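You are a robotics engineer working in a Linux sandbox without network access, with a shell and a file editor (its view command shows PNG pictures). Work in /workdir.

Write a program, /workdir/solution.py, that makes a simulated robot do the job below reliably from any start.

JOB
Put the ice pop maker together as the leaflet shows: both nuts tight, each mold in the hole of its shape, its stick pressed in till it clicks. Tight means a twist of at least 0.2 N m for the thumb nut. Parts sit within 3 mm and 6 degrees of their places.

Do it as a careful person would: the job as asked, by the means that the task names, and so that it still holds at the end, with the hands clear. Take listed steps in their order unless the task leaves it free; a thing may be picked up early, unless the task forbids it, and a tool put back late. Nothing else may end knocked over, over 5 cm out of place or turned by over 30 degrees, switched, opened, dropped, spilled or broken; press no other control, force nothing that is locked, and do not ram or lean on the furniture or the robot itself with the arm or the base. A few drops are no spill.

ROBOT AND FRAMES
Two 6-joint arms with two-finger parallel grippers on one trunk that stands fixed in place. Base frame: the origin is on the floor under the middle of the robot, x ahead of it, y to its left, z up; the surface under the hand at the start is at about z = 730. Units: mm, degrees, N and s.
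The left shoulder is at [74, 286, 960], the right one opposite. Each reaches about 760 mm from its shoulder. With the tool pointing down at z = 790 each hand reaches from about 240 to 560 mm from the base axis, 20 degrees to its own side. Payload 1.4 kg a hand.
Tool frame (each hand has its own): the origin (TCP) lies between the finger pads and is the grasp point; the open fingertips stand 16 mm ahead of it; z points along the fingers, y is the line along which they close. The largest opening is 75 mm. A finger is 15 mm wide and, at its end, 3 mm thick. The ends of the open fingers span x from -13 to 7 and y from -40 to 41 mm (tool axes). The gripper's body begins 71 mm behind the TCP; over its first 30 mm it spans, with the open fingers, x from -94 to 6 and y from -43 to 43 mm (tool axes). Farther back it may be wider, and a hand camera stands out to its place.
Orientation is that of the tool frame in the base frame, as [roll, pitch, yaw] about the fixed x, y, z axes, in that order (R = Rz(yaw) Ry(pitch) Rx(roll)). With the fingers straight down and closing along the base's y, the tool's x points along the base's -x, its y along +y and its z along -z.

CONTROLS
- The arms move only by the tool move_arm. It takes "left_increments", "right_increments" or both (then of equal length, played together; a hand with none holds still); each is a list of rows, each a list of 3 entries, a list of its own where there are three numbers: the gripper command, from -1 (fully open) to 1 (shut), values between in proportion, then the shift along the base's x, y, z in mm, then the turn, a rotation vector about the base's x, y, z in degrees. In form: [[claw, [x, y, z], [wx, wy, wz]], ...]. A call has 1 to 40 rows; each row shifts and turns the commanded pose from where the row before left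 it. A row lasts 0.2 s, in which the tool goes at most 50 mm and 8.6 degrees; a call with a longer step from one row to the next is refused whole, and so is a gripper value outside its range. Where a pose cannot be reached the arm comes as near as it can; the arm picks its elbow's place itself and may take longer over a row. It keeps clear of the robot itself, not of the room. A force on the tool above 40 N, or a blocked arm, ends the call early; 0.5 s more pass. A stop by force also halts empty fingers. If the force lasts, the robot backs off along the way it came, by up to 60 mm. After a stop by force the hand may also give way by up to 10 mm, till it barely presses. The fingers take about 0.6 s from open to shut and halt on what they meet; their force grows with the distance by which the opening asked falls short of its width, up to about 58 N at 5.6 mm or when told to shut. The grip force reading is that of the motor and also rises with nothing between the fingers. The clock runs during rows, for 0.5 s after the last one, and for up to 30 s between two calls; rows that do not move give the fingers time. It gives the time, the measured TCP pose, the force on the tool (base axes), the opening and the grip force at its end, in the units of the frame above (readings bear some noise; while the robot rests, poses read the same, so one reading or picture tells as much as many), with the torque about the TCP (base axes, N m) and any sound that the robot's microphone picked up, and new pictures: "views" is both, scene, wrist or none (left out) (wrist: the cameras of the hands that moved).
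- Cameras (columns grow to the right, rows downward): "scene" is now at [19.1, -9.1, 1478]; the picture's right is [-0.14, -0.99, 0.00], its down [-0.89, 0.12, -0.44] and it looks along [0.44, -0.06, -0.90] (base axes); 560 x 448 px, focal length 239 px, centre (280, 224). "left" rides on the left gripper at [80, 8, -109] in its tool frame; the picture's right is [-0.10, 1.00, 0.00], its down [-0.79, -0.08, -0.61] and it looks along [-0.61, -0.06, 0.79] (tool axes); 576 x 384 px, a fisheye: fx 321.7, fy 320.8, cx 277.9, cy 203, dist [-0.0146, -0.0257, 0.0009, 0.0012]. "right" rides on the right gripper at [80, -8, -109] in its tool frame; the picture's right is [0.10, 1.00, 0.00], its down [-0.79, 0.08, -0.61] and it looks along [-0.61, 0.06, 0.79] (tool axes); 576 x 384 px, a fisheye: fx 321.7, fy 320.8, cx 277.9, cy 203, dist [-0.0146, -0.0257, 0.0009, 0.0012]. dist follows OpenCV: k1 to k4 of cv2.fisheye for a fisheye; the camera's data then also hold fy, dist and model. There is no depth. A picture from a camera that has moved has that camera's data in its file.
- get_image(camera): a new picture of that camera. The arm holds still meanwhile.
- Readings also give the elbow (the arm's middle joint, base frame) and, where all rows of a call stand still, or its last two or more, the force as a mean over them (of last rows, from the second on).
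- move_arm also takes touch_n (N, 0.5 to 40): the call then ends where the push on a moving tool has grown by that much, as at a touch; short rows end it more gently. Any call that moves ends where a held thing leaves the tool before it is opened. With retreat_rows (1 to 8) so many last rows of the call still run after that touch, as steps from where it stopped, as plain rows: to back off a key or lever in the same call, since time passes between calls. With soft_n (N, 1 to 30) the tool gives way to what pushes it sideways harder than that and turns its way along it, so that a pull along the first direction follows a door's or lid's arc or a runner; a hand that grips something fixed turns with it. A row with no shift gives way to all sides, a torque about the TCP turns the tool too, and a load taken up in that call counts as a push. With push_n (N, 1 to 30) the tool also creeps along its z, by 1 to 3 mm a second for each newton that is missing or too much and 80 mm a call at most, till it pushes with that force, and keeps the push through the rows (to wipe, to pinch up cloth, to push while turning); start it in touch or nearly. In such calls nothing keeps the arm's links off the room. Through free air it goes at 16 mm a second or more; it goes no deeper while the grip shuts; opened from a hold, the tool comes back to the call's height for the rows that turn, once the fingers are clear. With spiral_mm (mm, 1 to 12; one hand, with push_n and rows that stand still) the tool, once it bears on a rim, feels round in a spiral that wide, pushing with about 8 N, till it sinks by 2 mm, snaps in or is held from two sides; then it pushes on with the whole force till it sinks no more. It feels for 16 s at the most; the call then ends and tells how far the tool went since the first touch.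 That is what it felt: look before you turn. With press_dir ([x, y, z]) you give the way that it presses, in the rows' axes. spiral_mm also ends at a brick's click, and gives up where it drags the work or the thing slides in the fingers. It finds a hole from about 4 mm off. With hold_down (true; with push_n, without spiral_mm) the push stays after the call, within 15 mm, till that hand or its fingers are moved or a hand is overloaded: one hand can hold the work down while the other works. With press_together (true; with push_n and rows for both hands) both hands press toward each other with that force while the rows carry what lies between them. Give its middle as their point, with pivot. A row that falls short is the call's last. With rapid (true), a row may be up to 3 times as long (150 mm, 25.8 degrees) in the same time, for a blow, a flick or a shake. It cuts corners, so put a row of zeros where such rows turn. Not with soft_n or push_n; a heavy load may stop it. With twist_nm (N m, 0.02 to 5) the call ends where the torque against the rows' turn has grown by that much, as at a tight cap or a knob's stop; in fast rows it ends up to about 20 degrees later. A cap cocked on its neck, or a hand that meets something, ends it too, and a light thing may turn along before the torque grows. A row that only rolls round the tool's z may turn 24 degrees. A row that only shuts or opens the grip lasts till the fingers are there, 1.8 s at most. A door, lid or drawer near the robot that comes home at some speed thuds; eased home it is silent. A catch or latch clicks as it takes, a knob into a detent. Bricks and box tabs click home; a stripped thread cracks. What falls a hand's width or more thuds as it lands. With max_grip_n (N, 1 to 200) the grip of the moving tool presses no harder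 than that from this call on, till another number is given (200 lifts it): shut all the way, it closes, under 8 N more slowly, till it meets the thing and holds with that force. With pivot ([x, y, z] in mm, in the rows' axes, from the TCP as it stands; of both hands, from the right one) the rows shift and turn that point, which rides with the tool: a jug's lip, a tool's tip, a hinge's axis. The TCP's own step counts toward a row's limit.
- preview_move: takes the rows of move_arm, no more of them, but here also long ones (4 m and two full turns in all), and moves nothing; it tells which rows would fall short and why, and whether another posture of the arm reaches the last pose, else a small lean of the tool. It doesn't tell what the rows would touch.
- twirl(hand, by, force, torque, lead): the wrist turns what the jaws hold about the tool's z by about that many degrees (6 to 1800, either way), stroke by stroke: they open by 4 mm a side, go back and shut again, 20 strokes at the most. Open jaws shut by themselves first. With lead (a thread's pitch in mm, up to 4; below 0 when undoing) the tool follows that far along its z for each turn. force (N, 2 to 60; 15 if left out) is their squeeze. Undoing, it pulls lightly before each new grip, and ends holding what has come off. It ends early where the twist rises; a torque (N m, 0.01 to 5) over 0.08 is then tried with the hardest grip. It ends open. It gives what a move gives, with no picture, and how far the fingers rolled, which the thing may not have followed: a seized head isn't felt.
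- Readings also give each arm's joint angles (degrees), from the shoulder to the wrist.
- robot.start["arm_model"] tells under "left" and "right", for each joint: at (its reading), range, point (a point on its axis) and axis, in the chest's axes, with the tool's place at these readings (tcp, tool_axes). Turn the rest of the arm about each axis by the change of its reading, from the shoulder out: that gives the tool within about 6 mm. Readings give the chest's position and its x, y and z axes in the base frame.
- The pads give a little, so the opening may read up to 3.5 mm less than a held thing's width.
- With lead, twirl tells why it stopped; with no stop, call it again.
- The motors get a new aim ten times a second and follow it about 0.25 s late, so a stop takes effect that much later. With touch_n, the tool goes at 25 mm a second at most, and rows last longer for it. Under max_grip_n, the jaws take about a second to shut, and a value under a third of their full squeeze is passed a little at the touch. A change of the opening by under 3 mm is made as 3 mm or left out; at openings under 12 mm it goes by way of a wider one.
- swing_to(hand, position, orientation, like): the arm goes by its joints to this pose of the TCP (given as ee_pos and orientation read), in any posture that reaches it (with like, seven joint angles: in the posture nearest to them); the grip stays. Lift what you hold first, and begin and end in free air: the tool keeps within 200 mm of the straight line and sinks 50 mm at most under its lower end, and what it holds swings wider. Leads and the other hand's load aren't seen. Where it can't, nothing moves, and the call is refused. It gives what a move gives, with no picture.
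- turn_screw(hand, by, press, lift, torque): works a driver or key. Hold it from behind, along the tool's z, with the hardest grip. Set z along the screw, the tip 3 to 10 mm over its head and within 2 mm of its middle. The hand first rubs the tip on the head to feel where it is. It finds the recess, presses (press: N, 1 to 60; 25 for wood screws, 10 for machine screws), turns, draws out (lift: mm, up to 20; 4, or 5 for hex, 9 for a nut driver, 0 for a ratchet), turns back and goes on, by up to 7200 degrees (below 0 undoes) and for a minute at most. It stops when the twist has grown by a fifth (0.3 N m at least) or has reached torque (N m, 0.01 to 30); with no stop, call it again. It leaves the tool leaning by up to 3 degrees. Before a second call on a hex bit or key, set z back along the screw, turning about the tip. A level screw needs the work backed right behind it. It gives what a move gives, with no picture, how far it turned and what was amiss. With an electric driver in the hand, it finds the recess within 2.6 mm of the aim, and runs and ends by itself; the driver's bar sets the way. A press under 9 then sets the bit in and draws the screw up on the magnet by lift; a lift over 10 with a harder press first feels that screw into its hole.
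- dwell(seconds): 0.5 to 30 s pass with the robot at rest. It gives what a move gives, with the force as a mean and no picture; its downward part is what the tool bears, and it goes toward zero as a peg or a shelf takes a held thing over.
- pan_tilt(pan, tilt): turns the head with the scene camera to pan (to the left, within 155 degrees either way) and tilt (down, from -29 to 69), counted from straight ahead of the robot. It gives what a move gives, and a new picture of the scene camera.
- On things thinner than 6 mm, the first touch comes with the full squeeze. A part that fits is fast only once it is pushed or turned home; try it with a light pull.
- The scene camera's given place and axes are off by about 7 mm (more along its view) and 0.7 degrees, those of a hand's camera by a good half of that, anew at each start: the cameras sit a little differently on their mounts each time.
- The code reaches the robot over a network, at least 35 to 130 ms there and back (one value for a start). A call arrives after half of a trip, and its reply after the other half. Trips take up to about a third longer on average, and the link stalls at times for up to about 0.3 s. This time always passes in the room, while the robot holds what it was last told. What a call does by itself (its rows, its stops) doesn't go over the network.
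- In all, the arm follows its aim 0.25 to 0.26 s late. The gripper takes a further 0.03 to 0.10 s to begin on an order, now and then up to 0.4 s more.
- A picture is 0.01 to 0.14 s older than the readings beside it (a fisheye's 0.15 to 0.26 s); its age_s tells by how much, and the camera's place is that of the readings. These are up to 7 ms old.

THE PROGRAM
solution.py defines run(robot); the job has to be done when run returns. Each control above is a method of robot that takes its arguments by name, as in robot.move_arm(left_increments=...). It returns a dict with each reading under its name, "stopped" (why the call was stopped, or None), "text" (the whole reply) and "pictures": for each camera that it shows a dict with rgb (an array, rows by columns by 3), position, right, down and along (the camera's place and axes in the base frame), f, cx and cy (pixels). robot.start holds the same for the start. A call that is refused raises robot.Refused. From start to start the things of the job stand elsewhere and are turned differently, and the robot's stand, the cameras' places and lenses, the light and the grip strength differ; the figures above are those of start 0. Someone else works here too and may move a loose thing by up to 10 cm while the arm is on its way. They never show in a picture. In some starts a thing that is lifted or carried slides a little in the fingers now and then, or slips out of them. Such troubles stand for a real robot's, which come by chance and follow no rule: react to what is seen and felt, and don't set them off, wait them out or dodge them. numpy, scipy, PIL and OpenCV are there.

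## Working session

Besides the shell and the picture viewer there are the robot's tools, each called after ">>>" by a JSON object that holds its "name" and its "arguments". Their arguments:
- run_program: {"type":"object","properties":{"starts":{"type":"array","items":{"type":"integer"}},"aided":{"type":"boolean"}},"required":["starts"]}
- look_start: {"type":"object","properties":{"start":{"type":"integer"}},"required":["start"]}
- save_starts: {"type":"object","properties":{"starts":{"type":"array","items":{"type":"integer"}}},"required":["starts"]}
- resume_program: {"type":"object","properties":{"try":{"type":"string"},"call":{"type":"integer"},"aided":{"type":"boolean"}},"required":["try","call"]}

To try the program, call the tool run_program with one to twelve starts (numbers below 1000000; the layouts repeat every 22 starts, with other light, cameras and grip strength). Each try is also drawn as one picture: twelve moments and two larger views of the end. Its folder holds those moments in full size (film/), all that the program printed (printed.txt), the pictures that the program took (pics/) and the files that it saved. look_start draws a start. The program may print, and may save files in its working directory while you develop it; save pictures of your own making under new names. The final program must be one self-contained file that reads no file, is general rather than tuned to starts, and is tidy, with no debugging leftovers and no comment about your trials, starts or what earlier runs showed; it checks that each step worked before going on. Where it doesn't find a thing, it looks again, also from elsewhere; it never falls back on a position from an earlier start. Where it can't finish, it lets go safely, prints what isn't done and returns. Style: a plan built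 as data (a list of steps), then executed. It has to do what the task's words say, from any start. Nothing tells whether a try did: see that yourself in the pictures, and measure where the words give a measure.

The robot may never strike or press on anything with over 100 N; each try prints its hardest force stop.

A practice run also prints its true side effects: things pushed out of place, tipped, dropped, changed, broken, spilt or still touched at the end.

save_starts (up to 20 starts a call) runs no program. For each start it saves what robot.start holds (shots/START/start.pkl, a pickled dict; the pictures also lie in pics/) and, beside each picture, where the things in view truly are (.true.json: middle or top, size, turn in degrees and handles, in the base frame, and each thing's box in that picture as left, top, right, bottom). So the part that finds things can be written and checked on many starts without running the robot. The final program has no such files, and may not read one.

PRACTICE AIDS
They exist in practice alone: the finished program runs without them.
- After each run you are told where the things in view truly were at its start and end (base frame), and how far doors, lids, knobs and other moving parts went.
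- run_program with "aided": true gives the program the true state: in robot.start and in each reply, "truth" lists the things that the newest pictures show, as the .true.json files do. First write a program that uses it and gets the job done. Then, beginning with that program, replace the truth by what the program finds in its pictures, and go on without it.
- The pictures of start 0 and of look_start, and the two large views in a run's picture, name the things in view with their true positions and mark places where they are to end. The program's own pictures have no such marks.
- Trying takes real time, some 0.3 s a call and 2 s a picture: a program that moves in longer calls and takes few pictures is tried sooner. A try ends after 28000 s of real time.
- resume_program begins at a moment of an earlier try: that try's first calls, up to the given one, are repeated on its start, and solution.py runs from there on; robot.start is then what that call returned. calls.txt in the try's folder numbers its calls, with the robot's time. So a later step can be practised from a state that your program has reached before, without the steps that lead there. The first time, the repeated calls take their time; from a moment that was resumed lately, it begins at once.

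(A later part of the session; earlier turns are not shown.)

```bash
cd /workdir; cat src/g_rig.py src/h_survey.py src/i_grasps.py
```

```text
# ------------------------------------------------------------------ moving and looking

LENS = np.array([80.0, 0, -109])
SIGHT = rot(Y, -20) @ Z
PARKED = np.array([-58.0, -8, 92, 82, 90, 0])
SLIP = np.array([0.8, 0.2, 0.8, 0.6, 2.0, 0.6])
# By so many degrees a joint comes to rest short of its aim, while so much of its former lag is lost.
FRICTION, FADING = np.array([0.17, 0.35, 0.27, 0.24, 0.2, 0.16]), np.array([0.4, 0.5, 0.55, 0.2, 0.1, 0.1])
PAD, FINGERTIP = np.array([-1.0, 0, 9]), np.array([0.6, 0, 15.5])


class Failure(Exception):
    """Something did not work out; the step that it belongs to is begun again."""


def in_sight(world, T, points, without=()):
    """Which points the camera of a hand at pose T would show."""
    x, y, z = (apply(invert(T), points) - LENS).T
    seen = (z > 0) & (-x > 0.1 * z) & (-x < 0.62 * z) & (abs(y) < 0.8 * z)
    eye = apply(T, LENS)
    for body in world.bodies:
        i = np.flatnonzero(seen & (body not in without))
        seen[i] = depth_of(body.shape, body.T, eye, unit(points[i] - eye)) > norm(points[i] - eye) - 3
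    return seen


class Rig:
    """The robot, with the estimate that its readings and pictures feed."""

    def __init__(self, robot):
        self.robot, self.reply = robot, robot.start
        self.world = World(robot.start)
        self.arms = self.world.arms
        self.aims = {hand: arm.reading for hand, arm in self.arms.items()}
        self.openings = {hand: FULL_OPEN for hand in HANDS}
        self.looks = {hand: 0 for hand in HANDS}

    def call(self, name, **options):
        try:
            self.reply = getattr(self.robot, name)(**options)
        except self.robot.Refused as refusal:
            raise Failure(f"a call was refused: {refusal}") from None
        self.world.read(self.reply)
        if any(sound in str(self.reply.get("heard")) for sound in ("snap", "click")):
            for stick, arm in itertools.product(self.world.all("stick"), self.arms.values()):
                stick.clicked |= norm(apply(stick.T, 80 * Z) - arm.T[:3, 3]) < 35
        return self.reply

    def check_loads(self):
        """Fails if the fingers that held a thing have shut on nothing."""
        for arm in self.arms.values():
            body = arm.load
            if body and arm.opening < min(arm.span / 2, 4):
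                self.world.put(body, shifted(body.T, (TABLE + 20 - body.centre[2]) * Z), np.ones(6))
                body.doubted = True
                raise Failure(f"the {body.kind} has slipped out of the {arm.hand} hand")

    def row(self, hand, A, B):
        shift, rotation = gap(A, B)
        return [float(np.clip(1 - 2 * self.openings[hand] / FULL_OPEN, -1, 1)), shift.tolist(), rotation.tolist()]

    def play(self, hand, aims, **options):
        """Aims a hand's motors at some poses in turn; tells whether they went through all of them."""
        for first in range(0, len(aims), 40):
            part = aims[first:first + 40]
            rows = [self.row(hand, A, B) for A, B in zip([self.aims[hand]] + part, part)]
            reply = self.call("move_arm", **{hand + "_increments": rows}, **options)
            through = not reply["stopped"] and not any("out of reach" in key for key in reply)
            self.aims[hand] = part[-1] if through else self.arms[hand].reading
            self.check_loads()
            if not through:
                return False
        return True

    def aim_for(self, hand, T):
        """Where to aim the motors for the tool to go from where it is to the true pose T."""
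        arm = self.arms[hand]
        goal, lag = joints(hand, arm.reading_for(T))[0], joints(hand, self.aims[hand])[0] - arm.q
        moving = 1 - np.exp(-abs(goal - arm.q) / 0.3)
        return links(hand, goal + lag + moving * (FRICTION * np.sign(goal - arm.q) - FADING * lag))[0]

    def strain(self, hand):
        """How far below the tool its motors are aimed."""
        return self.arms[hand].reading[2, 3] - self.aims[hand][2, 3]

    def steer(self, hand, corners, mm, degrees, rest=1, **options):
        """Aims the motors along straight lines through some poses, by so much a row at most."""
        corners = [self.aims[hand], *corners]
        aims = [T for A, B in zip(corners, corners[1:]) for T in between(A, B, mm, degrees)]
        return self.play(hand, aims + aims[-1:] * rest, **options)

    def follow(self, hand, poses, degrees, **options):
        """Moves the tool through true poses that lie close together."""
        return self.steer(hand, [self.aim_for(hand, T) for T in poses], 20, degrees, **options)

    def slide(self, hand, T, pace=12, rest=1):
        """Moves the tool straight to T, by at most pace mm a row."""
        return self.steer(hand, [self.aim_for(hand, T)], pace, min(pace / 2, 6), rest)

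    def settle(self, hand, T, mm=0.5, degrees=0.4, tries=4):
        """Takes out what the soft joints have left of the way to T."""
        for _ in range(tries):
            shift, rotation = gap(self.arms[hand].T, T)
            if norm(shift) < mm and norm(rotation) < degrees:
                break
            self.slide(hand, T)

    def relax(self, hand):
        """Aims the motors at where the tool is, so that it presses on nothing."""
        self.steer(hand, [self.arms[hand].reading], 12, 6, 0)

    def travel(self, hand, T, alone=True):
        """Takes the tool to T by a free way, as a rule after the other arm has made room."""
        arm = self.arms[hand]
        if alone:
            self.park(OTHER[hand])
        route = Space(self.world, hand).route(T) if arm.solve(T)[1] > 0 else None
        if route is None:
            raise Failure(f"the {hand} hand finds no free way")
        route[0], route[-1] = (joints(hand, each)[0] for each in (self.aims[hand], arm.reading_for(T)))
        aims = []
        for a, b in zip(route, route[1:]):
            count = strides(hand, a, b) + 2
            times = np.linspace(0, 1, 200)
            speeds = np.cumsum(np.minimum(np.minimum(times, 1 - times) * count / 2, 1) + 0.01)
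            shares = np.interp(np.linspace(0, 1, math.ceil(count) + 1), times, speeds - speeds[0])[1:]
            aims += list(links(hand, a + (b - a) * (shares / shares[-1])[:, None])[0])
        if not self.steer(hand, aims, 49, 8.5, 0):
            raise Failure(f"the {hand} arm was stopped on its way: {self.reply['stopped']}")

    def park(self, hand):
        arm = self.arms[hand]
        if abs(arm.q - PARKED).max() > 5:
            self.travel(hand, arm.nearly(PARKED), alone=False)

    def open_to(self, hand, opening, **options):
        self.openings[hand] = min(opening, FULL_OPEN)
        self.play(hand, [self.aims[hand]] * 2, **options)

    def snap(self, hand):
        """A picture of a hand's camera, once the arm is at rest."""
        self.play(hand, [self.aims[hand]], views="wrist")
        return self.world.picture(hand, self.reply["pictures"][hand])

    def look(self, hand):
        """Takes a picture and refines the estimate by it."""
        world, arm, pictures = self.world, self.arms[hand], [self.snap(hand)]
        self.looks[hand] += 1
        if arm.load:
            world.loosen([arm.load], SLIP, arm.T[:3, :3], apply(arm.T, PAD))
        world.fit(pictures, with_fingers=self.looks[hand] < 5)
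        if arm.load and arm.load.support < 0.5:
            world.loosen([arm.load], 5 * SLIP, arm.T[:3, :3], apply(arm.T, PAD))
            world.fit(pictures, [arm.load])
        world.watch(pictures)
        return pictures

    def overview(self):
        """A picture of the head camera with both arms out of its way."""
        for hand in HANDS:
            self.park(hand)
        return self.world.picture("scene", self.call("pan_tilt", pan=0, tilt=60)["pictures"]["scene"])

    def viewpoints(self, hand, targets, near, flattest, count=140):
        """Free poses, at random, from which a hand's camera looks at one of the targets."""
        arm, tries = self.arms[hand], 40 * count
        R = rot(Z, CHANCE.uniform(0, 360, tries)) @ rot(Y, CHANCE.uniform(0, 90, tries))
        R = R @ rot(Z, CHANCE.uniform(0, 360, tries)) @ DOWN
        sight, targets = R @ SIGHT, targets[CHANCE.integers(len(targets), size=tries)]
        poses = pose(R, targets - sight * CHANCE.uniform(near, 380, (tries, 1)) - R @ LENS)
        slope = np.arccos(-sight[:, 2]) / RAD
        poses = poses[(arm.solve(poses)[1] > 6) & (slope < flattest)][:3 * count]
        if len(poses):
            load = arm.load and (arm.load.shape, arm.load.grip)
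            poses = poses[Space(self.world, hand).room(poses, load=load) > 24]
        return poses[:count]

    def scan(self, hand, points, most, earlier=(), near=220, flattest=60):
        """Takes pictures until each of the points was seen from several sides, or so many are taken."""
        arm, pictures = self.arms[hand], []
        self.park(OTHER[hand])
        poses = self.viewpoints(hand, points, near, flattest)
        if not len(poses):
            return pictures
        to_eyes = apply(poses, LENS)[:, None] - points
        worth = np.array([in_sight(self.world, T, points) for T in poses]) * np.minimum(290 / norm(to_eyes), 1) ** 2

        def discount(T):
            to_eye = apply(T, LENS) - points
            apart = np.arccos((unit(to_eyes) * unit(to_eye)).sum(-1).clip(-1, 1)) / RAD
            worth[:] *= 1 - in_sight(self.world, T, points) * (norm(to_eye) < 420) * (1 - 0.5 * ramp(apart, 10, 45))

        for picture in earlier:
            if picture.name in HANDS:
                discount(picture.tool)
        while len(pictures) < most and worth.sum(1).max() > 0.02 * len(points):
            best = (worth.sum(1) / (1 + 0.002 * abs(arm.solve(poses)[0] - arm.q).max(1))).argmax()
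            self.travel(hand, poses[best])
            pictures += self.look(hand)
            discount(poses[best])
        return pictures
# ------------------------------------------------------------------ the survey of the table

STANDING = np.array([6, 6, 0.3, 0.05, 0.05, 2])
COUNTS = {"plate": 1, **{kind: 2 for kind in sorted(PARTS, key=lambda kind: family(kind) != "mold")}}


def lattice(low, high, height, step=25):
    return block(np.arange(low[0], high[0], step), np.arange(low[1], high[1], step), (height,))


class Surveyor(Rig):
    """Finds the things on the table, and finds them again."""

    @contextlib.contextmanager
    def aloft(self, height):
        """Keeps the arms so far over the table, clear of things that are not yet found."""
        self.world.floor = TABLE + height
        try:
            yield
        finally:
            self.world.floor = TABLE

    def find_furniture(self):
        world, picture = self.world, self.overview()
        for body in [body for body in world.bodies if body.kind != "platform"]:
            world.remove(body)
        finder = Finder(world, [picture])

        def find(kind, around, reach, turns=12):
            T, _, share = finder.level(kind, around, reach, turns)
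            if share < 0.4:
                raise Failure(f"the {kind} is not seen")
            finder.paint(world.add(kind, T, STANDING * (1, 1, 10 if kind == "plate" else 1, 1, 1, 1)))
            return T[:3, 3]

        base = find("base", pose(rot(Z, 90), (450, 0, TABLE)), (220, 300))
        rack = find("rack", pose(at=base + (-50, -300, 0)), 130)
        board = find("board", pose(at=base + (-50, 300, 0)), 130)
        find("plate", pose(at=board + 20 * Z), 130)
        find("leaflet", pose(at=(rack + board) / 2 + 190 * X), 40, 5)
        world.fit([picture], world.bodies)
        world.table = np.array([rack[:2] - (190, 240), board[:2] + (200, 240)])
        return picture

    def free_of_things(self, points):
        for body in self.world.bodies:
            points = points[body.shape.distance(apply(invert(body.T), points), 5) > 4]
        return points

    def box(self, centre=np.zeros(3), reach=1000):
        """The corners of the room over the table within reach of a point."""
        low, high = self.world.table
        return (np.r_[np.maximum(centre[:2] - reach, low - 40), TABLE],
                np.r_[np.minimum(centre[:2] + reach, high + 40), TABLE + 170])

    def survey(self, *_):
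        world = self.world
        for hand in HANDS:
            self.open_to(hand, FULL_OPEN)
        pictures = [self.find_furniture()]
        rack, board = world.one("rack").T, world.one("board").T
        left = lattice(board[:2, 3] - (150, 170), board[:2, 3] + (140, 30), TABLE + 60)
        right = self.free_of_things(lattice(rack[:2, 3] - (205, 140), rack[:2, 3] + (140, 190), TABLE + 25))
        roof = apply(rack, np.repeat(RACK_HOLES, 4, 0) + 20 * Z)
        with self.aloft(125):
            pictures += self.scan("left", left, 4)
            pictures += self.scan("right", np.vstack([right, roof]), 6)
        self.collect(pictures, *self.box())
        unsure = [body for body in world.all("stick") if body.evidence < 200]
        if self.missing() or unsure:
            hidden = sum(in_sight(world, each.tool, right) for each in pictures[1:]) < 2
            pictures += self.scan("right", right[hidden | (CHANCE.random(len(right)) < 0.2)], 4, pictures, 170, 78)
            for body in unsure:
                world.remove(body)
            self.collect(pictures, *self.box())
        for stick in world.all("stick"):
            if stick.T[2, 2] < 0.9 and depth_of(SHAPES["rack"], rack, stick.centre, Z[None])[0] < 99:
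                self.study(stick, pictures)
        self.review()

    def study(self, stick, earlier):
        """Looks at a stick under the rack from the sides that are open, and finds it anew."""
        points, pictures = apply(stick.T, np.vstack([stick.shape.skin(120)[0], [-Z] * 30])), list(earlier)
        for hand in HANDS:
            pictures += self.scan(hand, points, 2, pictures, 150, 85)
        self.world.remove(stick)
        self.collect(pictures, *self.box(stick.centre, 100), [stick])

    def missing(self):
        return [kind for kind, count in COUNTS.items() if len(self.world.all(kind)) < count]

    def adopt(self, kind, T, pictures):
        body = self.world.add(kind, T, np.array([2, 2, 2, 2, 2, 4.0]))
        self.world.fit(pictures, [body], current=False)
        if kind == "nut":
            self.world.refit(pictures, body, 1.05)
            self.world.turn_up(pictures, body)
        return body

    def collect(self, pictures, low, high, former=()):
        """Adds the missing parts that the pictures show within a box, or where such a part was before."""
        world = self.world
        for picture in pictures:
            world.aim(picture)
        finder = Finder(world, pictures)
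        holders = [world.one("rack").T @ pose(rot(Z, 90), (x, -80, BOARD_TOP)) for x in (0, 95)]
        for kind in self.missing():
            likely = [body.T for body in former if body.kind == kind] + holders * (kind == "stand")
            while kind in self.missing():
                finder.tune(kind)
                found = [finder.judge(kind, T) for T in likely]
                if kind != "stand" or not any(merit for _, merit in found):
                    found.append(finder.loose(kind, low, high))
                T, merit = max(found, key=lambda each: each[1])
                if not merit:
                    break
                finder.paint(self.adopt(kind, T, pictures))

    def comb(self, centre, reach, most, height):
        """Pictures of a stretch of the table from several sides."""
        points = self.free_of_things(lattice(*self.box(centre, reach), TABLE + 30, min(reach / 6, 40)))
        pictures = []
        with self.aloft(height):
            for hand in HANDS:
                own = points[SIDE[hand] * points[:, 1] < 60]
                if len(own) > 0.3 * len(points):
                    pictures += self.scan(hand, own, most, flattest=60 if height > 100 else 78)
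        return pictures

    def find_again(self, body):
        """Looks for a thing around the place where it was, ever more widely."""
        world = self.world
        riders = world.built() if body.kind == "base" else []
        if body.home or riders:
            world.shake(6)
        pictures = [self.overview()] + self.comb(body.centre, 120, 3, 125)
        world.fit(pictures, [body], current=False)
        if body.kind == "nut" and not body.home:
            world.refit(pictures, body, 1.05)
        if body.support > 0.55 and body.evidence > 40:
            body.doubted = False
        elif body.kind in COUNTS:
            world.remove(body)
            self.collect(pictures, *self.box(body.centre, 260), [body])
        else:
            T, _, share = Finder(world, pictures, [body]).level(body.kind, body.T, 130, 40)
            if share < 0.4:
                raise Failure(f"the {body.kind} is not seen")
            for other in riders:
                other.T = T @ invert(body.T) @ other.T
            body.T, body.doubted = T, False
            world.loosen([body] + riders, STANDING)
            world.fit(pictures, [body] + riders, current=False)

    def review(self):
        """Finds again whatever is in doubt, and searches the whole table for what is missing."""
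        for _ in range(8):
            doubted = [body for body in self.world.bodies if body.doubted and not body.arm]
            if doubted:
                self.find_again(max(doubted, key=lambda body: body.shape.radius))
        pictures = []
        for height in (125, 50):
            if self.missing():
                pictures += [self.overview()] + self.comb(np.zeros(3), 1000, 5, height)
                self.collect(pictures, *self.box())

    def expect_no_surprise(self):
        for body in self.world.bodies:
            if body.doubted:
                raise Failure(f"the {body.kind} is not where it was")
# ------------------------------------------------------------------ grasps, and the choice among them

AJAR, STAND_OFF = 9.0, 55.0
BRUSHING = -1.2  # The least room with which things get past each other, for the arms are soft.
STIFFNESS = np.array([1.4, 1.4, 1.4, 0.175, 0.175, 0.175])  # Of the joints, in N m a degree.


def grasp_sites(kind):
    """Where a thing can be pinched: the point, the line of closing, the width there, and a cost."""
    form = kind.split()[0]
    around = [rot(Z, a) @ X for a in range(0, 180, 30)]
    if form in FORMS:
        length, width = FORMS[form][1:3]
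        sides = [(axis, length) for axis in around] if form == "round" else [(X, length), (Y, width)]
    if kind == "base":
        return [((end * STUD_X, y, 32), X, 21, abs(y) / 40) for end in (1, -1) for y in (-20, 0, 20)]
    if kind == "rack":
        return [((x + along, -80, 17.5), Y, 22.5, abs(along) / 40) for x in (0, 95) for along in (-20, 0, 20)]
    if kind == "stand":
        return [((0, y, z), X, 12, abs(y) / 30 + (56 - z) / 60) for y in (-17, 0, 17) for z in (56, 36, 12)] + [
            ((0, 0, z), Y, 56, 0.8 + (58 - z) / 60) for z in (58, 35, 12)]
    if kind == "plate":
        return [((0, 0, z), axis, width, cost + (z - 14) / 4) for z in (14, 16)
                for axis, width, cost in ((Y, 12, 0), (X, 48, 1))]
    if kind == "nut":
        return [((0, 0, z), axis, 25, cost) for z, cost in ((11, 0), (14, 0.6), (7, 1.2)) for axis in around] + [
            ((0, 0, NUT_TOP / 2), Z, NUT_TOP, 1.5)]
    if family(kind) == "mold":
        return [((0, 0, z), axis, size - 9.2 * max(1 - z / COLLAR, 0), cost) for axis, size in sides
                for z, cost in ((87, 0), (89.5, 0.25), (55, 0.6), (25, 0.8))]
    return ([((0, 0, z), Y, 11, cost) for z, cost in ((82, 0), (91, 0.2), (100, 0.6))] + [((0, 0, 98), X, 21, 1.2)]
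            + [((0, 0, z), axis, width, cost + (40 - z) / 40) for z in (2, 10, 24, 40)
               for axis, width, cost in ((Y, 3, 0.4), (X, 10, 0.6))]
            + [((0, 0, CAP + 2), axis, size + 4, 1.0) for axis, size in sides[::3 if form == "round" else 1]])


def backed(poses, distance):
    """Tool poses drawn back along the fingers."""
    return poses @ pose(at=-distance * Z)


class Grasps:
    """Poses of the tool in a thing's frame, with the width between the fingers and a cost for each."""

    def __init__(self, poses, widths, costs):
        self.poses, self.widths, self.costs = poses, np.asarray(widths, float), np.asarray(costs, float)

    def __getitem__(self, which):
        return Grasps(self.poses[which], self.widths[which], self.costs[which])


@functools.lru_cache(maxsize=None)
def grasps_of(kind):
    poses, widths, costs = [], [], []
    for point, axis, width, cost in grasp_sites(kind):
        for side, lean in itertools.product((1, -1), range(0, 360, 15)):
            along = rot(axis, lean) @ (X if axis[2] else -Z)
            R = np.c_[np.cross(side * axis, along), side * axis, along]
            poses.append(pose(R, point - R @ PAD))
            widths.append(width)
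            costs.append(cost)
    every, thing = Grasps(np.array(poses), widths, costs), [(SHAPES[kind], np.eye(4))]
    every = every[hand_room(every.poses, every.widths + 4, thing) > 0.9]
    for distance in (8, 18, 30, 45):
        every = every[hand_room(backed(every.poses, distance), every.widths + AJAR + 5, thing) > 1.5]
    for astray in (2.5, 4.5):
        rooms = [hand_room(every.poses @ pose(at=astray * way), every.widths + 4, thing)
                 for way in rot(Y, (-90, -45, 0, 45, 90)) @ Z]
        every.costs += 0.6 * (np.min(rooms, 0) < 0.5)
    return every


def sharing(kind, T, width):
    """The room that each grasp of a thing has beside a hand that holds it with its tool at T."""
    every = grasps_of(kind)
    holder = [(shape, T @ local) for shape, local, _ in hand_pieces(width + AJAR)]
    room = hand_room(every.poses, every.widths + AJAR, holder)
    for distance in (20, STAND_OFF):
        i = np.flatnonzero(room > 2)
        if len(i):
            leaving = [(shape, backed(T, distance) @ local) for shape, local, _ in hand_pieces(width + AJAR)]
            room[i] = np.min([room[i], hand_room(backed(every.poses[i], distance), every.widths[i] + AJAR, holder),
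                              hand_room(every.poses[i], every.widths[i], leaving)], 0)
    return room


def hardship(space, stages, openings):
    """The cost of each of some ways of the tool, given as its poses at each stage; infinite if it is barred."""
    slack = np.min([space.arm.solve(poses)[1] for poses in stages], 0)
    room = np.where(slack > 4, ROOMY, BRUSHING)
    for poses in stages:
        i = np.flatnonzero(room > BRUSHING)
        if len(i):
            room[i] = np.minimum(room[i], space.room(poses[i], openings[i]))
    costs = 2 * ramp(slack, 18, 4) ** 2 + 0.3 * ramp(slack, 45, 10) + 4 * ramp(room, 6, 1) ** 2
    return np.where(room > BRUSHING, costs + 6 * ramp(room, 1, BRUSHING), np.inf)


def straining(hand, aims, force):
    """The joint angles to aim at for the fingertips, blocked at some poses, to push with a force."""
    q = joints(hand, aims)[0]
    T, points, axes = links(hand, q)
    return q + np.cross(axes, apply(T, FINGERTIP)[..., None, :] - points) @ force / 1000 / STIFFNESS


def yielding(hand, poses, force):
    """The cost of pushing with a force at each of some poses, by how far the joints give; infinite if too far."""
    strained = straining(hand, poses, force)
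    return np.where(joints(hand, links(hand, strained)[0])[1] > 3, norm(strained - joints(hand, poses)[0]) / 15, np.inf)


def best_of(costs, poses, count):
    """The cheapest few of some grasps that are not much alike."""
    costs, chosen = costs.copy(), []
    while len(chosen) < count and np.isfinite(costs.min()):
        chosen.append(costs.argmin())
        costs[norm((poses - poses[chosen[-1]])[:, :3].reshape(-1, 12) / np.tile((1, 1, 1, 50), 3)) < 0.6] += 0.7
        costs[chosen[-1]] = np.inf
    return chosen
```

```bash
cd /workdir; cat src/j_planner.py src/k_seats.py
```

```text
# ------------------------------------------------------------------ planning a part's way

# A hand's hold on a part: the tool's pose in the part's frame, the width between the fingers, its cost, the
# shifts by which the part leaves its place, and the tool's pose and opening before the fingers shut, if askew.
Hold = collections.namedtuple("Hold", "hand T width cost exit askew", defaults=[None, None])
# Where a part goes with a hold: to its "seat", onto a "shelf" to be taken anew, "over" to the other hand,
# or along the table by a "nudge".
Leg = collections.namedtuple("Leg", "cost hold to T next", defaults=[None])
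# A part's seat: the thing that has it, the part's poses there, the heights over them at which the part has to
# get past a rim (each with its play), the tool's greatest angle from the upright, the hands that may do it,
# and the force that it takes.
Seat = collections.namedtuple("Seat", "parent poses gates lean hands force", defaults=[HANDS, 0])
REGRASP, HARD, DEAR = 3.0, 8.0, 12.0  # Costs.
PUSHING = 6.0  # The opening with which the fingertips push.
ASKEW = np.array([2, 4, 2, 22, 8, 22, 8.0])
RESTS = {"stick": (104, 116), "mold": (0, 83, 180), "stand": (0, 90), "nut": (0, 90, 180), "plate": (0,)}


def along(shifts, step):
    """Shifts at most a step apart along a way from zero through the given shifts."""
    corners = np.vstack([np.zeros(3), shifts])
    return np.vstack([np.linspace(a, b, 1 + max(1, math.ceil(norm(b - a) / step)))[1:]
                      for a, b in zip(corners, corners[1:])])


@contextlib.contextmanager
def imagined(bodies, by):
    """Has some things lie shifted for a while."""
    poses = [body.T for body in bodies]
    for body in bodies:
        body.T = shifted(body.T, by)
    try:
        yield
    finally:
        for body, T in zip(bodies, poses):
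            body.T = T


def cheapest(*legs):
    return min(filter(None, legs), key=lambda leg: leg.cost, default=None)


class Planner:
    """Finds the holds by which a part gets from where it is to a seat; whim varies the choice."""

    def __init__(self, world, body, whim=0.0, without=()):
        every = grasps_of(body.kind)
        self.every = Grasps(every.poses, every.widths, every.costs + whim * CHANCE.random(len(every.costs)))
        self.world, self.body, self.whim, self.sharing = world, body, whim, {}
        self.spaces = {hand: Space(world, hand, [body, *without], alone=True) for hand in HANDS}

    def free(self, poses):
        return self.spaces["left"].piece_room(self.body.shape, poses)

    def exits(self):
        """Ways by which the part gets clear of what is around it, with their costs; straight up comes first."""
        T = self.body.T
        heights = np.arange(5, 125, 5.0)
        room = self.free(shifted(T, heights[:, None] * Z))
        socketed = T[2, 2] > 0.97 and room[0] < (BRUSHING if self.body.kind == "nut" else 2.5)
        if socketed or room.min() > BRUSHING:
            clear = np.flatnonzero((np.minimum.accumulate(room[::-1])[::-1] >= min(room.max(), 12) - 2) & (heights > 20))
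            yield (0 if socketed else 2 * ramp(room[1:].min(), 7, 0)), [heights[clear[0] if len(clear) else -1] * Z]
        if not socketed:
            yield from self.detours()

    def detours(self):
        """The shortest free ways, on a lattice of shifts, by which the part gets out to various sides and up."""
        across, lifts = np.arange(-154, 155, 7.0), np.array([-7, -3, 1, 5, 8, 11, 14, 18, 24, 31, 38, 45, 52, 59.0])
        shifts, arm = block(across, across, lifts), self.body.arm
        room, start = self.free(shifted(self.body.T, shifts)), norm(shifts).argmin()
        if arm:
            i = np.flatnonzero(room > min(BRUSHING, room[start]) - 1)
            room[i] = np.minimum(room[i], self.spaces[arm.hand].room(shifted(arm.T, shifts[i])))
        pairs = cKDTree(block(*map(range, map(len, (across, across, lifts))))).query_pairs(1.8, output_type="ndarray")
        pairs = pairs[room[pairs].min(1) > min(BRUSHING, room[start] - 0.3)]
        toil = 1 + 2.5 * ramp(room, 5, -1) + 2.5 * ramp(room, 12, 2) * (room < shifts[:, 2] - 2) + 25 * ramp(room, 0.5, -2)
        lengths = norm(shifts[pairs[:, 0]] - shifts[pairs[:, 1]]) * toil[pairs].mean(1)
        graph = coo_matrix((lengths / 150, pairs.T), (len(shifts),) * 2)
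        costs, before = dijkstra(graph, False, start, return_predecessors=True)
        costs[(shifts[:, 2] < lifts[-1]) | (room < 6)] = np.inf
        while costs.min() < 10:
            way = [costs.argmin()]
            while way[-1] != start:
                way.append(before[way[-1]])
            yield costs.min(), list(shifts[way[::-1]])
            costs[norm(shifts - shifts[way[0]]) < 20 + 0.3 * norm(shifts[way[0], :2])] = np.inf

    def takings(self, hand, grasps, openings, exits):
        """The cost of taking the part with each of some grasps, and the way out that goes with it."""
        space, poses = self.spaces[hand], self.body.T @ grasps.poses
        reaching = hardship(space, [backed(poses, distance) for distance in (0, 15, 32, STAND_OFF)], openings)
        i, costs = np.flatnonzero(np.isfinite(reaching)), np.full((len(exits), len(poses)), np.inf)
        for k, (cost, way) in enumerate(exits if len(i) else ()):
            leaving = hardship(space, [shifted(poses[i], by) for by in along(way, 22)], grasps.widths[i])
            costs[k, i] = cost + np.maximum(reaching[i], leaving) + grasps.costs[i] + 0.4 * (1 + poses[i, 2, 2])
        return costs.min(0), [exits[k][1] for k in costs.argmin(0)]

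    def askew(self, index, changes):
        """Grasps that are shifted and turned about the pads, and opened wider, by shares of ASKEW."""
        every, changes = self.every[index], changes * ASKEW
        R = Rotation.from_rotvec(changes[:, 3:6], degrees=True).as_matrix()
        poses = every.poses @ pose(R, PAD + changes[:, :3] - R @ PAD)
        openings = np.minimum(every.widths + 13 + changes[:, 6], FULL_OPEN)
        return Grasps(poses, every.widths, every.costs + 1 + norm(changes[:, 3:6:2]) / 15), openings

    def squeezes(self, hand, exits):
        """Holds for a cramped place: the fingers come in askew, and turn the part as they shut."""
        space, body = self.spaces[hand], self.body
        itself = [(body.shape, np.eye(4))]
        index = np.repeat(np.flatnonzero(space.arm.solve(body.T @ self.every.poses)[1] > -12), 12)
        changes = CHANCE.uniform(-1, 1, (len(index), 7))
        for kept, scale in ((120, 0.5), (60, 0.4), (40, 0.3), (30, 0.25), (20, 0.2), (20, 0.12), (12, 0.08), (12, 0)):
            if not len(index):
                return []
            grasps, openings = self.askew(index, changes)
            room = np.minimum(space.arm.solve(body.T @ grasps.poses)[1] - 3, 5)
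            for distance in (0, 18, STAND_OFF):
                i = np.flatnonzero(room > -12)
                if len(i):
                    poses = backed(grasps.poses[i], distance)
                    room[i] = np.min([room[i], hand_room(poses, openings[i], itself) - 1,
                                      space.room(body.T @ poses, openings[i])], 0)
            best = np.argsort(grasps.costs / 2 - room)
            best = best[np.sort(np.unique(index[best], return_index=True)[1])][:kept]
            best = np.repeat(best[room[best] > (-12 if scale else BRUSHING)], 16 if scale else 1)
            steps = CHANCE.normal(size=(len(best), 7)) * scale * (np.arange(len(best)) % 16 > 0)[:, None]
            index, changes = index[best], np.clip(changes[best] + steps, -1, 1)
        if not len(index):
            return []
        grasps, openings = self.askew(index, changes)
        costs, ways = self.takings(hand, grasps, openings, exits)
        square = self.every[index]
        return [Hold(hand, square.poses[i], square.widths[i], costs[i], ways[i], (grasps.poses[i], openings[i]))
                for i in best_of(costs, grasps.poses, 6)]

    def seatings(self, hand, grasps, seat):
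        """The cost of seating the part with each of some grasps, and the best of the seat's poses for each."""
        poses = (seat.parent.T @ seat.poses)[:, None] @ grasps.poses
        lean = np.arccos((-poses[..., 2, 2]).clip(-1, 1)) / RAD
        costs, which = np.full(lean.shape, np.inf), np.nonzero((lean < seat.lean) & (hand in seat.hands))
        if len(which[0]):
            poses = poses[which]
            stages = [poses, backed(poses, 20), backed(poses, 45)]
            stages += [shifted(poses, by) for by in along([(seat.gates[0][0] + 15) * Z], 30)]
            openings = grasps.widths[which[1]] + AJAR
            costs[which] = hardship(self.spaces[hand], stages, openings) + (lean[which] / 45) ** 2
            costs[which] += yielding(hand, poses, -seat.force * Z) if seat.force else 0
        return costs.min(0) + grasps.costs, seat.poses[costs.argmin(0)]

    def holds(self, hand, costs, count, exits=None):
        every = self.every
        return [Hold(hand, every.poses[i], every.widths[i], costs[i], exits and exits[i])
                for i in best_of(costs, every.poses, count)]

    def first_holds(self, exits, seat=None):
        """The best holds for taking the part, and the best of those that suit the seat as well."""
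        holds, every = [], self.every
        if not exits:
            return holds
        for hand in HANDS:
            costs, ways = self.takings(hand, every, every.widths + AJAR, exits)
            holds += self.holds(hand, costs, 10, ways)
            i = np.flatnonzero(np.isfinite(costs))
            if seat and len(i):
                both = costs[i] + self.seatings(hand, every[i], seat)[0]
                holds += [Hold(hand, every.poses[k], every.widths[k], costs[k], ways[k])
                          for k in i[best_of(both, every.poses[i], 1)]]
        if min([hold.cost for hold in holds] + [9]) > exits[0][0] + 2.5:
            holds += [hold for hand in HANDS for hold in self.squeezes(hand, exits)]
        return holds

    def crowding(self, hold):
        """The cost of each grasp while another hand has this hold."""
        key = hold.T.tobytes()
        if key not in self.sharing:
            room = sharing(self.body.kind, hold.T, hold.width)
            self.sharing[key] = np.where(room > 3, 3 * ramp(room, 16, 3) ** 2, np.inf)
        return self.sharing[key]

    def meeting(self, giver, taker):
        """A pose of the part in the air at which two hands can both hold it."""
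        R, near = Rotation.random(5000, CHANCE).as_matrix(), max(self.world.table[0, 0] + 60, 310)
        spots = CHANCE.uniform((near, -130, 880), (max(near + 90, 470), 130, 1060), (len(R), 3))
        poses = pose(R, spots - R @ self.body.shape.centre)
        slack = np.min([self.world.arms[hold.hand].solve(backed(poses @ hold.T, distance))[1]
                        for hold in (giver, taker) for distance in (0, STAND_OFF)], 0)
        order = np.argsort(poses[:, 2, 3] / 100 + 3 * ramp(slack, 30, 8) + 99 * (slack < 8))[:60]
        poses = poses[order[slack[order] > 8]]
        for hold, distance in itertools.product((giver, taker), (0, STAND_OFF)):
            if len(poses):
                load = (self.body.shape, invert(hold.T)) if distance == 0 else None
                poses = poses[self.spaces[hold.hand].room(backed(poses @ hold.T, distance), hold.width + 20, load) > 20]
        for T in poses[:12]:
            arms = [self.world.arms[hold.hand] for hold in (giver, taker)]
            space = Space(self.world, taker.hand, self.world.bodies, alone=True)
            space.add_arm(arms[0], T @ giver.T, giver.width + AJAR)
            ends = np.array([backed(T @ taker.T, distance) for distance in (0, STAND_OFF)])
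            balls = [arm.balls(arm.solve(T @ hold.T)[0]) for arm, hold in zip(arms, (giver, taker))]
            if space.room(ends, taker.width + AJAR).min() > 2 and cdist(*balls).min() > 2 * ARM_BALL + 25:
                return T
        return None

    @functools.lru_cache(maxsize=4)
    def shelves(self, leans):
        """Poses at which the part can rest free on the table, a board or the rack; without leans, as it is held."""
        world, shape = self.world, self.body.shape
        rack, board, plate = (world.one(kind) for kind in ("rack", "board", "plate"))
        areas = [(rack.T, (-150, 150), (200, 500), 0), (board.T, (-120, -115), (120, 115), BOARD_TOP),
                 (rack.T, (-120, -110), (120, 110), BOARD_TOP)]
        if shape.radius < 20:
            areas += [(rack.T, (-95, -5), (95, 110), RACK_TOP)]
            areas += [(plate.T, (x - 15, -4), (x + 15, 4), PLATE_TOP) for x in (-70, 70) if plate]
        spots = np.vstack([apply(T, CHANCE.uniform((*low, z), (*high, z), (300, 3))) for T, low, high, z in areas])
        spots = spots[(cdist(spots, apply(rack.T, RACK_HOLES)).min(1) > 16) & (spots[:, 0] > world.table[0, 0] + 40)]
        R = self.body.T[:3, :3]
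        if leans:
            R = rot(Y, CHANCE.choice(leans, len(spots))) @ rot(Z, 90 * CHANCE.integers(4, size=len(spots)))
        R = rot(Z, CHANCE.uniform(0, 360, len(spots))) @ R
        poses = pose(R, spots - (R @ shape.centre) * (1, 1, 0) - (R[:, 2] @ shape.corners.T).min(1)[:, None] * Z)
        poses = poses[self.free(shifted(poses, 15 * Z)) > 13.5]
        return poses[(self.free(shifted(poses, 30 * Z)) > 25) & (self.free(shifted(poses, 90 * Z)) > 25)]

    def shelf(self, *holds, leans=(0,)):
        """A pose at which the part can be put down with one hold and taken up with the next."""
        poses, costs = self.shelves(leans), 0
        for hold in holds:
            if len(poses):
                tools = poses @ hold.T
                stages = [tools, backed(tools, 25), backed(tools, STAND_OFF), shifted(tools, 40 * Z)]
                own = hardship(self.spaces[hold.hand], stages, np.full(len(poses), hold.width + 20))
                poses, costs = poses[np.isfinite(own)], (costs + own)[np.isfinite(own)]
        return poses[costs.argmin()] if len(poses) else None

    def resting_place(self, hold):
        """A pose at which the part can be put down with a hold: upright if it may be, else as it may lie."""
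        rests = RESTS[family(self.body.kind)]
        places = (self.shelf(hold, leans=leans) for leans in (rests[:1], rests, ()))
        return next((T for T in places if T is not None), None)

    def chains(self, firsts, seat):
        """Orders of holds that may lead to the seat: cost, holds, and how each passes to the next."""
        every, stands = self.every, family(self.body.kind) in ("mold", "nut")
        floor = Shape("wood", [slab(900, 900, -50, 0)], step=900)
        seating = {hand: self.seatings(hand, every, seat)[0] for hand in HANDS}
        lasts = [hold for hand in HANDS for hold in self.holds(hand, seating[hand], 8)]
        for first in firsts:
            taker = OTHER[first.hand]
            for last in self.holds(taker, seating[taker] + self.crowding(first), 4):
                yield first.cost + REGRASP + last.cost, (first, last), "over"
            upright = stands and hand_room(first.T[None], first.width + AJAR, [(floor, np.eye(4))])[0] > 1.5
            for last in lasts:
                if upright:
                    yield first.cost + REGRASP - 0.5 + last.cost, (first, last), "shelf"
                if last.hand == first.hand:
                    for middle in self.holds(taker, every.costs + self.crowding(first) + self.crowding(last), 2):
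                        yield first.cost + 2 * REGRASP + middle.cost + last.cost, (first, middle, last), "over"

    def held(self):
        arm = self.body.arm
        return Hold(arm.hand, invert(self.body.grip), arm.opening, 0.0, None)

    def way_out(self):
        """The best shifts by which the part, as it is held, gets clear of what is around it; None if there are none."""
        hold, least, best = self.held(), np.inf, None
        for cost, way in itertools.islice(self.exits(), 10):
            poses = shifted(self.body.T @ hold.T, along(way, 15))
            cost += hardship(self.spaces[hold.hand], poses[:, None], np.array([hold.width]))[0]
            if cost < least:
                least, best = cost, way
            if least < 1:
                break
        return best

    def leg(self, seat):
        """The next leg of the part's way to the seat, from where it lies or with the hold that it is in."""
        if self.body.arm:
            return self.best_leg([self.held()], seat)
        exits = self.exits()
        tried = list(itertools.islice(exits, 1))
        leg = self.best_leg(self.first_holds(tried, seat), seat)
        if not leg or leg.hold.cost > 7:
            firsts = self.first_holds(tried + list(itertools.islice(exits, 10)), seat)
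            leg = cheapest(leg, self.best_leg(firsts, seat)) or self.aside(firsts)
        if not leg or leg.hold.cost > 9:
            leg = cheapest(leg, self.nudge())
        return leg

    def least_cost(self):
        """What it costs to take the part at all."""
        exits, costs = self.exits(), [np.inf]
        for count in (1, 10):
            if min(costs) > 6:
                costs += [hold.cost for hold in self.first_holds(list(itertools.islice(exits, count)))]
        return min(costs)

    def aside(self, firsts):
        """A leg that only takes the part out of a cramped place, to where it lies more in the open."""
        for hold in sorted(firsts, key=lambda hold: hold.cost)[:3]:
            T = self.resting_place(hold)
            if T is not None:
                return Leg(hold.cost + DEAR, hold, "shelf", T)
        return None

    def prospect(self, by):
        """What it would cost to take the part straight up, if it lay shifted by so much."""
        with imagined([self.body], by):
            costs = [self.takings(hand, self.every, self.every.widths + AJAR, [(0, [45 * Z])])[0].min() for hand in HANDS]
            return min(*costs, DEAR) + 6 * ramp(self.free(shifted(self.body.T, along([90 * Z], 15))).min(), 3, -3)

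    def pushes(self, by, count=4000):
        """For each hand that can, the best pose from which its fingertips push the part along by so much."""
        body, way = self.body, unit(by)
        points, normals, _ = body.shape.skin(400)
        points, middle = apply(body.T, points), apply(body.T, points.mean(0))
        aside = abs((points - middle) @ np.cross(Z, way))
        rear = np.flatnonzero((normals @ body.T[:3, :3].T @ way < -0.6) & (points[:, 2] < middle[2] + 4) & (aside < 15))
        if len(rear):
            i, R = CHANCE.choice(rear, count), Rotation.random(count, CHANCE).as_matrix()
            R = np.where(R[:, 2:, 2:] > 0, R * (-1, 1, -1), R)
            poses = pose(R, points[i] - CHANCE.uniform(7, 13, (count, 1)) * way - R @ FINGERTIP)
            for hand, space in self.spaces.items():
                k = np.flatnonzero(np.minimum(space.arm.solve(poses)[1], space.arm.solve(shifted(poses, by))[1]) > 4)
                for stage in (poses, backed(poses, 15), backed(poses, 35)):
                    k = k[hand_room(stage[k], PUSHING, [(body.shape, body.T)]) > 2.5] if len(k) else k
                if len(k):
                    stages = [poses[k], *(shifted(poses[k], step) for step in along([by + 5 * way], 20))]
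                    stages += [backed(end, distance) for end in (stages[0], stages[-1]) for distance in (20, STAND_OFF)]
                    costs = hardship(space, stages, np.full(len(k), PUSHING)) + aside[i[k]] / 5
                    if np.isfinite(costs.min()):
                        yield Hold(hand, invert(body.T) @ poses[k[costs.argmin()]], PUSHING, costs.min(), [by + 5 * way])

    def nudge(self):
        """A leg that pushes a part, which no hand can take, along the table to a better place."""
        goals, edge = [], self.world.table[0, 0] + 10 + self.body.shape.radius
        least = min(BRUSHING, self.free(shifted(self.body.T, 2 * Z)[None])[0] - 0.3)
        for way, length in itertools.product(rot(Z, range(0, 360, 15)) @ X, (25, 50, 80)):
            steps = along([length * way], 8)
            safe = way[0] > -0.01 or self.body.centre[0] + length * way[0] > edge
            if safe and self.free(shifted(self.body.T, steps + 2 * Z)).min() > least:
                goals.append((self.prospect(length * way) + length / 60 + self.whim * CHANCE.random(), length * way))
        legs = (Leg(DEAR - 2 + cost + hold.cost, hold, "nudge", None)
                for cost, by in sorted(goals, key=lambda goal: goal[0]) for hold in self.pushes(by))
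        return cheapest(*itertools.islice(legs, 6))

    def best_leg(self, firsts, seat):
        cost, leg = np.inf, None
        for hand in seat.hands:
            own = [hold for hold in firsts if hold.hand == hand]
            if own:
                grasps = Grasps(np.array([hold.T for hold in own]), *zip(*(hold[2:4] for hold in own)))
                costs, poses = self.seatings(hand, grasps, seat)
                if costs.min() < cost:
                    cost = costs.min()
                    leg = Leg(cost, own[costs.argmin()], "seat", poses[costs.argmin()])
        if not firsts or cost < min(hold.cost for hold in firsts) + REGRASP:
            return leg
        for total, holds, how in sorted(self.chains(firsts, seat), key=lambda chain: chain[0])[:40]:
            if total > cost:
                break
            stations = [(self.meeting if how == "over" else self.shelf)(*pair) for pair in zip(holds, holds[1:])]
            if all(T is not None for T in stations):
                return Leg(total, holds[0], how, stations[0], holds[1])
        return leg
# ------------------------------------------------------------------ where the parts belong

NUT_STARTS, NUT_ENDS, NUT_PINCH = STUD_TOP - 6.5, STAND_TOP + PLATE_TOP, 90.0
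WAIST = 42.0  # A flat mold grips the blade of a stick that has less than so far still to go.
TOWARD = {"left": Y, "right": -Y, "far": X, "near": -X}


def turned(at, turns):
    return pose(rot(Z, turns), at)


def farthest(body, points, where):
    """Of some points in a thing's frame, the one that lies most to a side of the table."""
    return max(points, key=lambda point: apply(body.T, point) @ TOWARD[where])


def built_in(world, kind, where):
    for body in world.all(kind):
        if body.home == where:
            return body
    raise Failure(f"the {where} {kind} is not in its place")


def sweep(world, hand, stand):
    """The tool's poses, 4 degrees apart, through which a hand can turn a nut clockwise on a stand."""
    poses = stand.T @ turned((0, 0, NUT_PINCH), -np.arange(0, 720, 4)) @ pose(DOWN, -DOWN @ PAD)
    space = Space(world, hand, alone=True)
    free = (space.arm.solve(poses)[1] > 6) & (space.arm.solve(shifted(poses, 30 * Z))[1] > 2)
    free &= space.room(poses, 40.0) > 3
    runs = [list(run) for is_free, run in itertools.groupby(range(len(poses)), free.__getitem__) if is_free]
    return poses[max(runs, key=len, default=[])]


def seat_of(world, kind, where):
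    form, base = kind.split()[0], world.one("base")
    if kind == "stand":
        at = farthest(base, [(end * STUD_X, 0, SOCKET_FLOOR) for end in (1, -1)], where)
        return Seat(base, turned(at, (0, 180)), [(SOCKET_TOP - SOCKET_FLOOR, 0.7)], 50)
    if kind == "plate":
        return Seat(base, turned((0, 0, SOCKET_FLOOR + STAND_TOP), (0, 180)), [(STUD_TOP - STAND_TOP, 0.7)], 50)
    if kind == "nut":
        stand = built_in(world, "stand", where)
        spans = {hand: len(sweep(world, hand, stand)) for hand in HANDS}
        hands = [hand for hand in HANDS if spans[hand] >= np.clip(max(spans.values()), 15, 35)]
        return Seat(stand, turned(NUT_STARTS * Z, range(0, 360, 30)), [(STUD_TOP - NUT_STARTS, 0.7)], 6, hands)
    plate = built_in(world, "plate", "top")
    if family(kind) == "mold":
        at = farthest(plate, [at for hole, at in HOLES if hole == form], where) + (PLATE_TOP - COLLAR) * Z
        turns = range(0, 360, {"round": 30, "square": 90, "flat": 180}[form])
        return Seat(plate, turned(at, turns), [(COLLAR, 1.5), (14, 1.0)], 62)
    mold = built_in(world, form + " mold", where)
    lengthwise = azimuth(mold.T[:3, :3].T @ plate.T[:3, 0])
    turn_by = lengthwise if form == "round" else 90 * round(lengthwise / 90)
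    poses = turned((MOLD_TOP - CAP) * Z, (turn_by, turn_by + 180))
    if form == "flat":
        return Seat(mold, poses, [(CAP, 1.5)], 50, force=26)
    return Seat(mold, poses, [(CAP, 1.5), (CAP - PLUG + 1, 0.9)], 80)


def rack_seats(world):
    """The holes of the rack in which no stick stands, the nearest first."""
    rack = world.one("rack")
    caps = [apply(stick.T, PLUG * Z) for stick in world.all("stick")]
    return [Seat(rack, turned(at - PLUG * Z, range(0, 360, 30)), [(PLUG, 1.0)], 95)
            for at in RACK_HOLES if all(norm(cap - apply(rack.T, at)) > 25 for cap in caps)]


def misfit(body, seat):
    """How far a part's middle lies beside and over its place in a seat, and how much it leans there."""
    T = invert(seat.parent.T) @ body.T
    off = apply(T, body.shape.centre) - apply(seat.poses[0], body.shape.centre)
    return norm(off[:2]), off[2], angle(T[:3, 2], Z)


def sits(body, seat, margin=1.0):
    beside, over, lean = misfit(body, seat)
    lowest = NUT_ENDS - NUT_STARTS if body.kind == "nut" else 0
    highest = WAIST if seat.force else 2 if family(body.kind) == "stick" else 0
    return beside < 6 * margin and lowest - 3 * margin < over < highest + 2.5 * margin and lean < 6 * margin
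```

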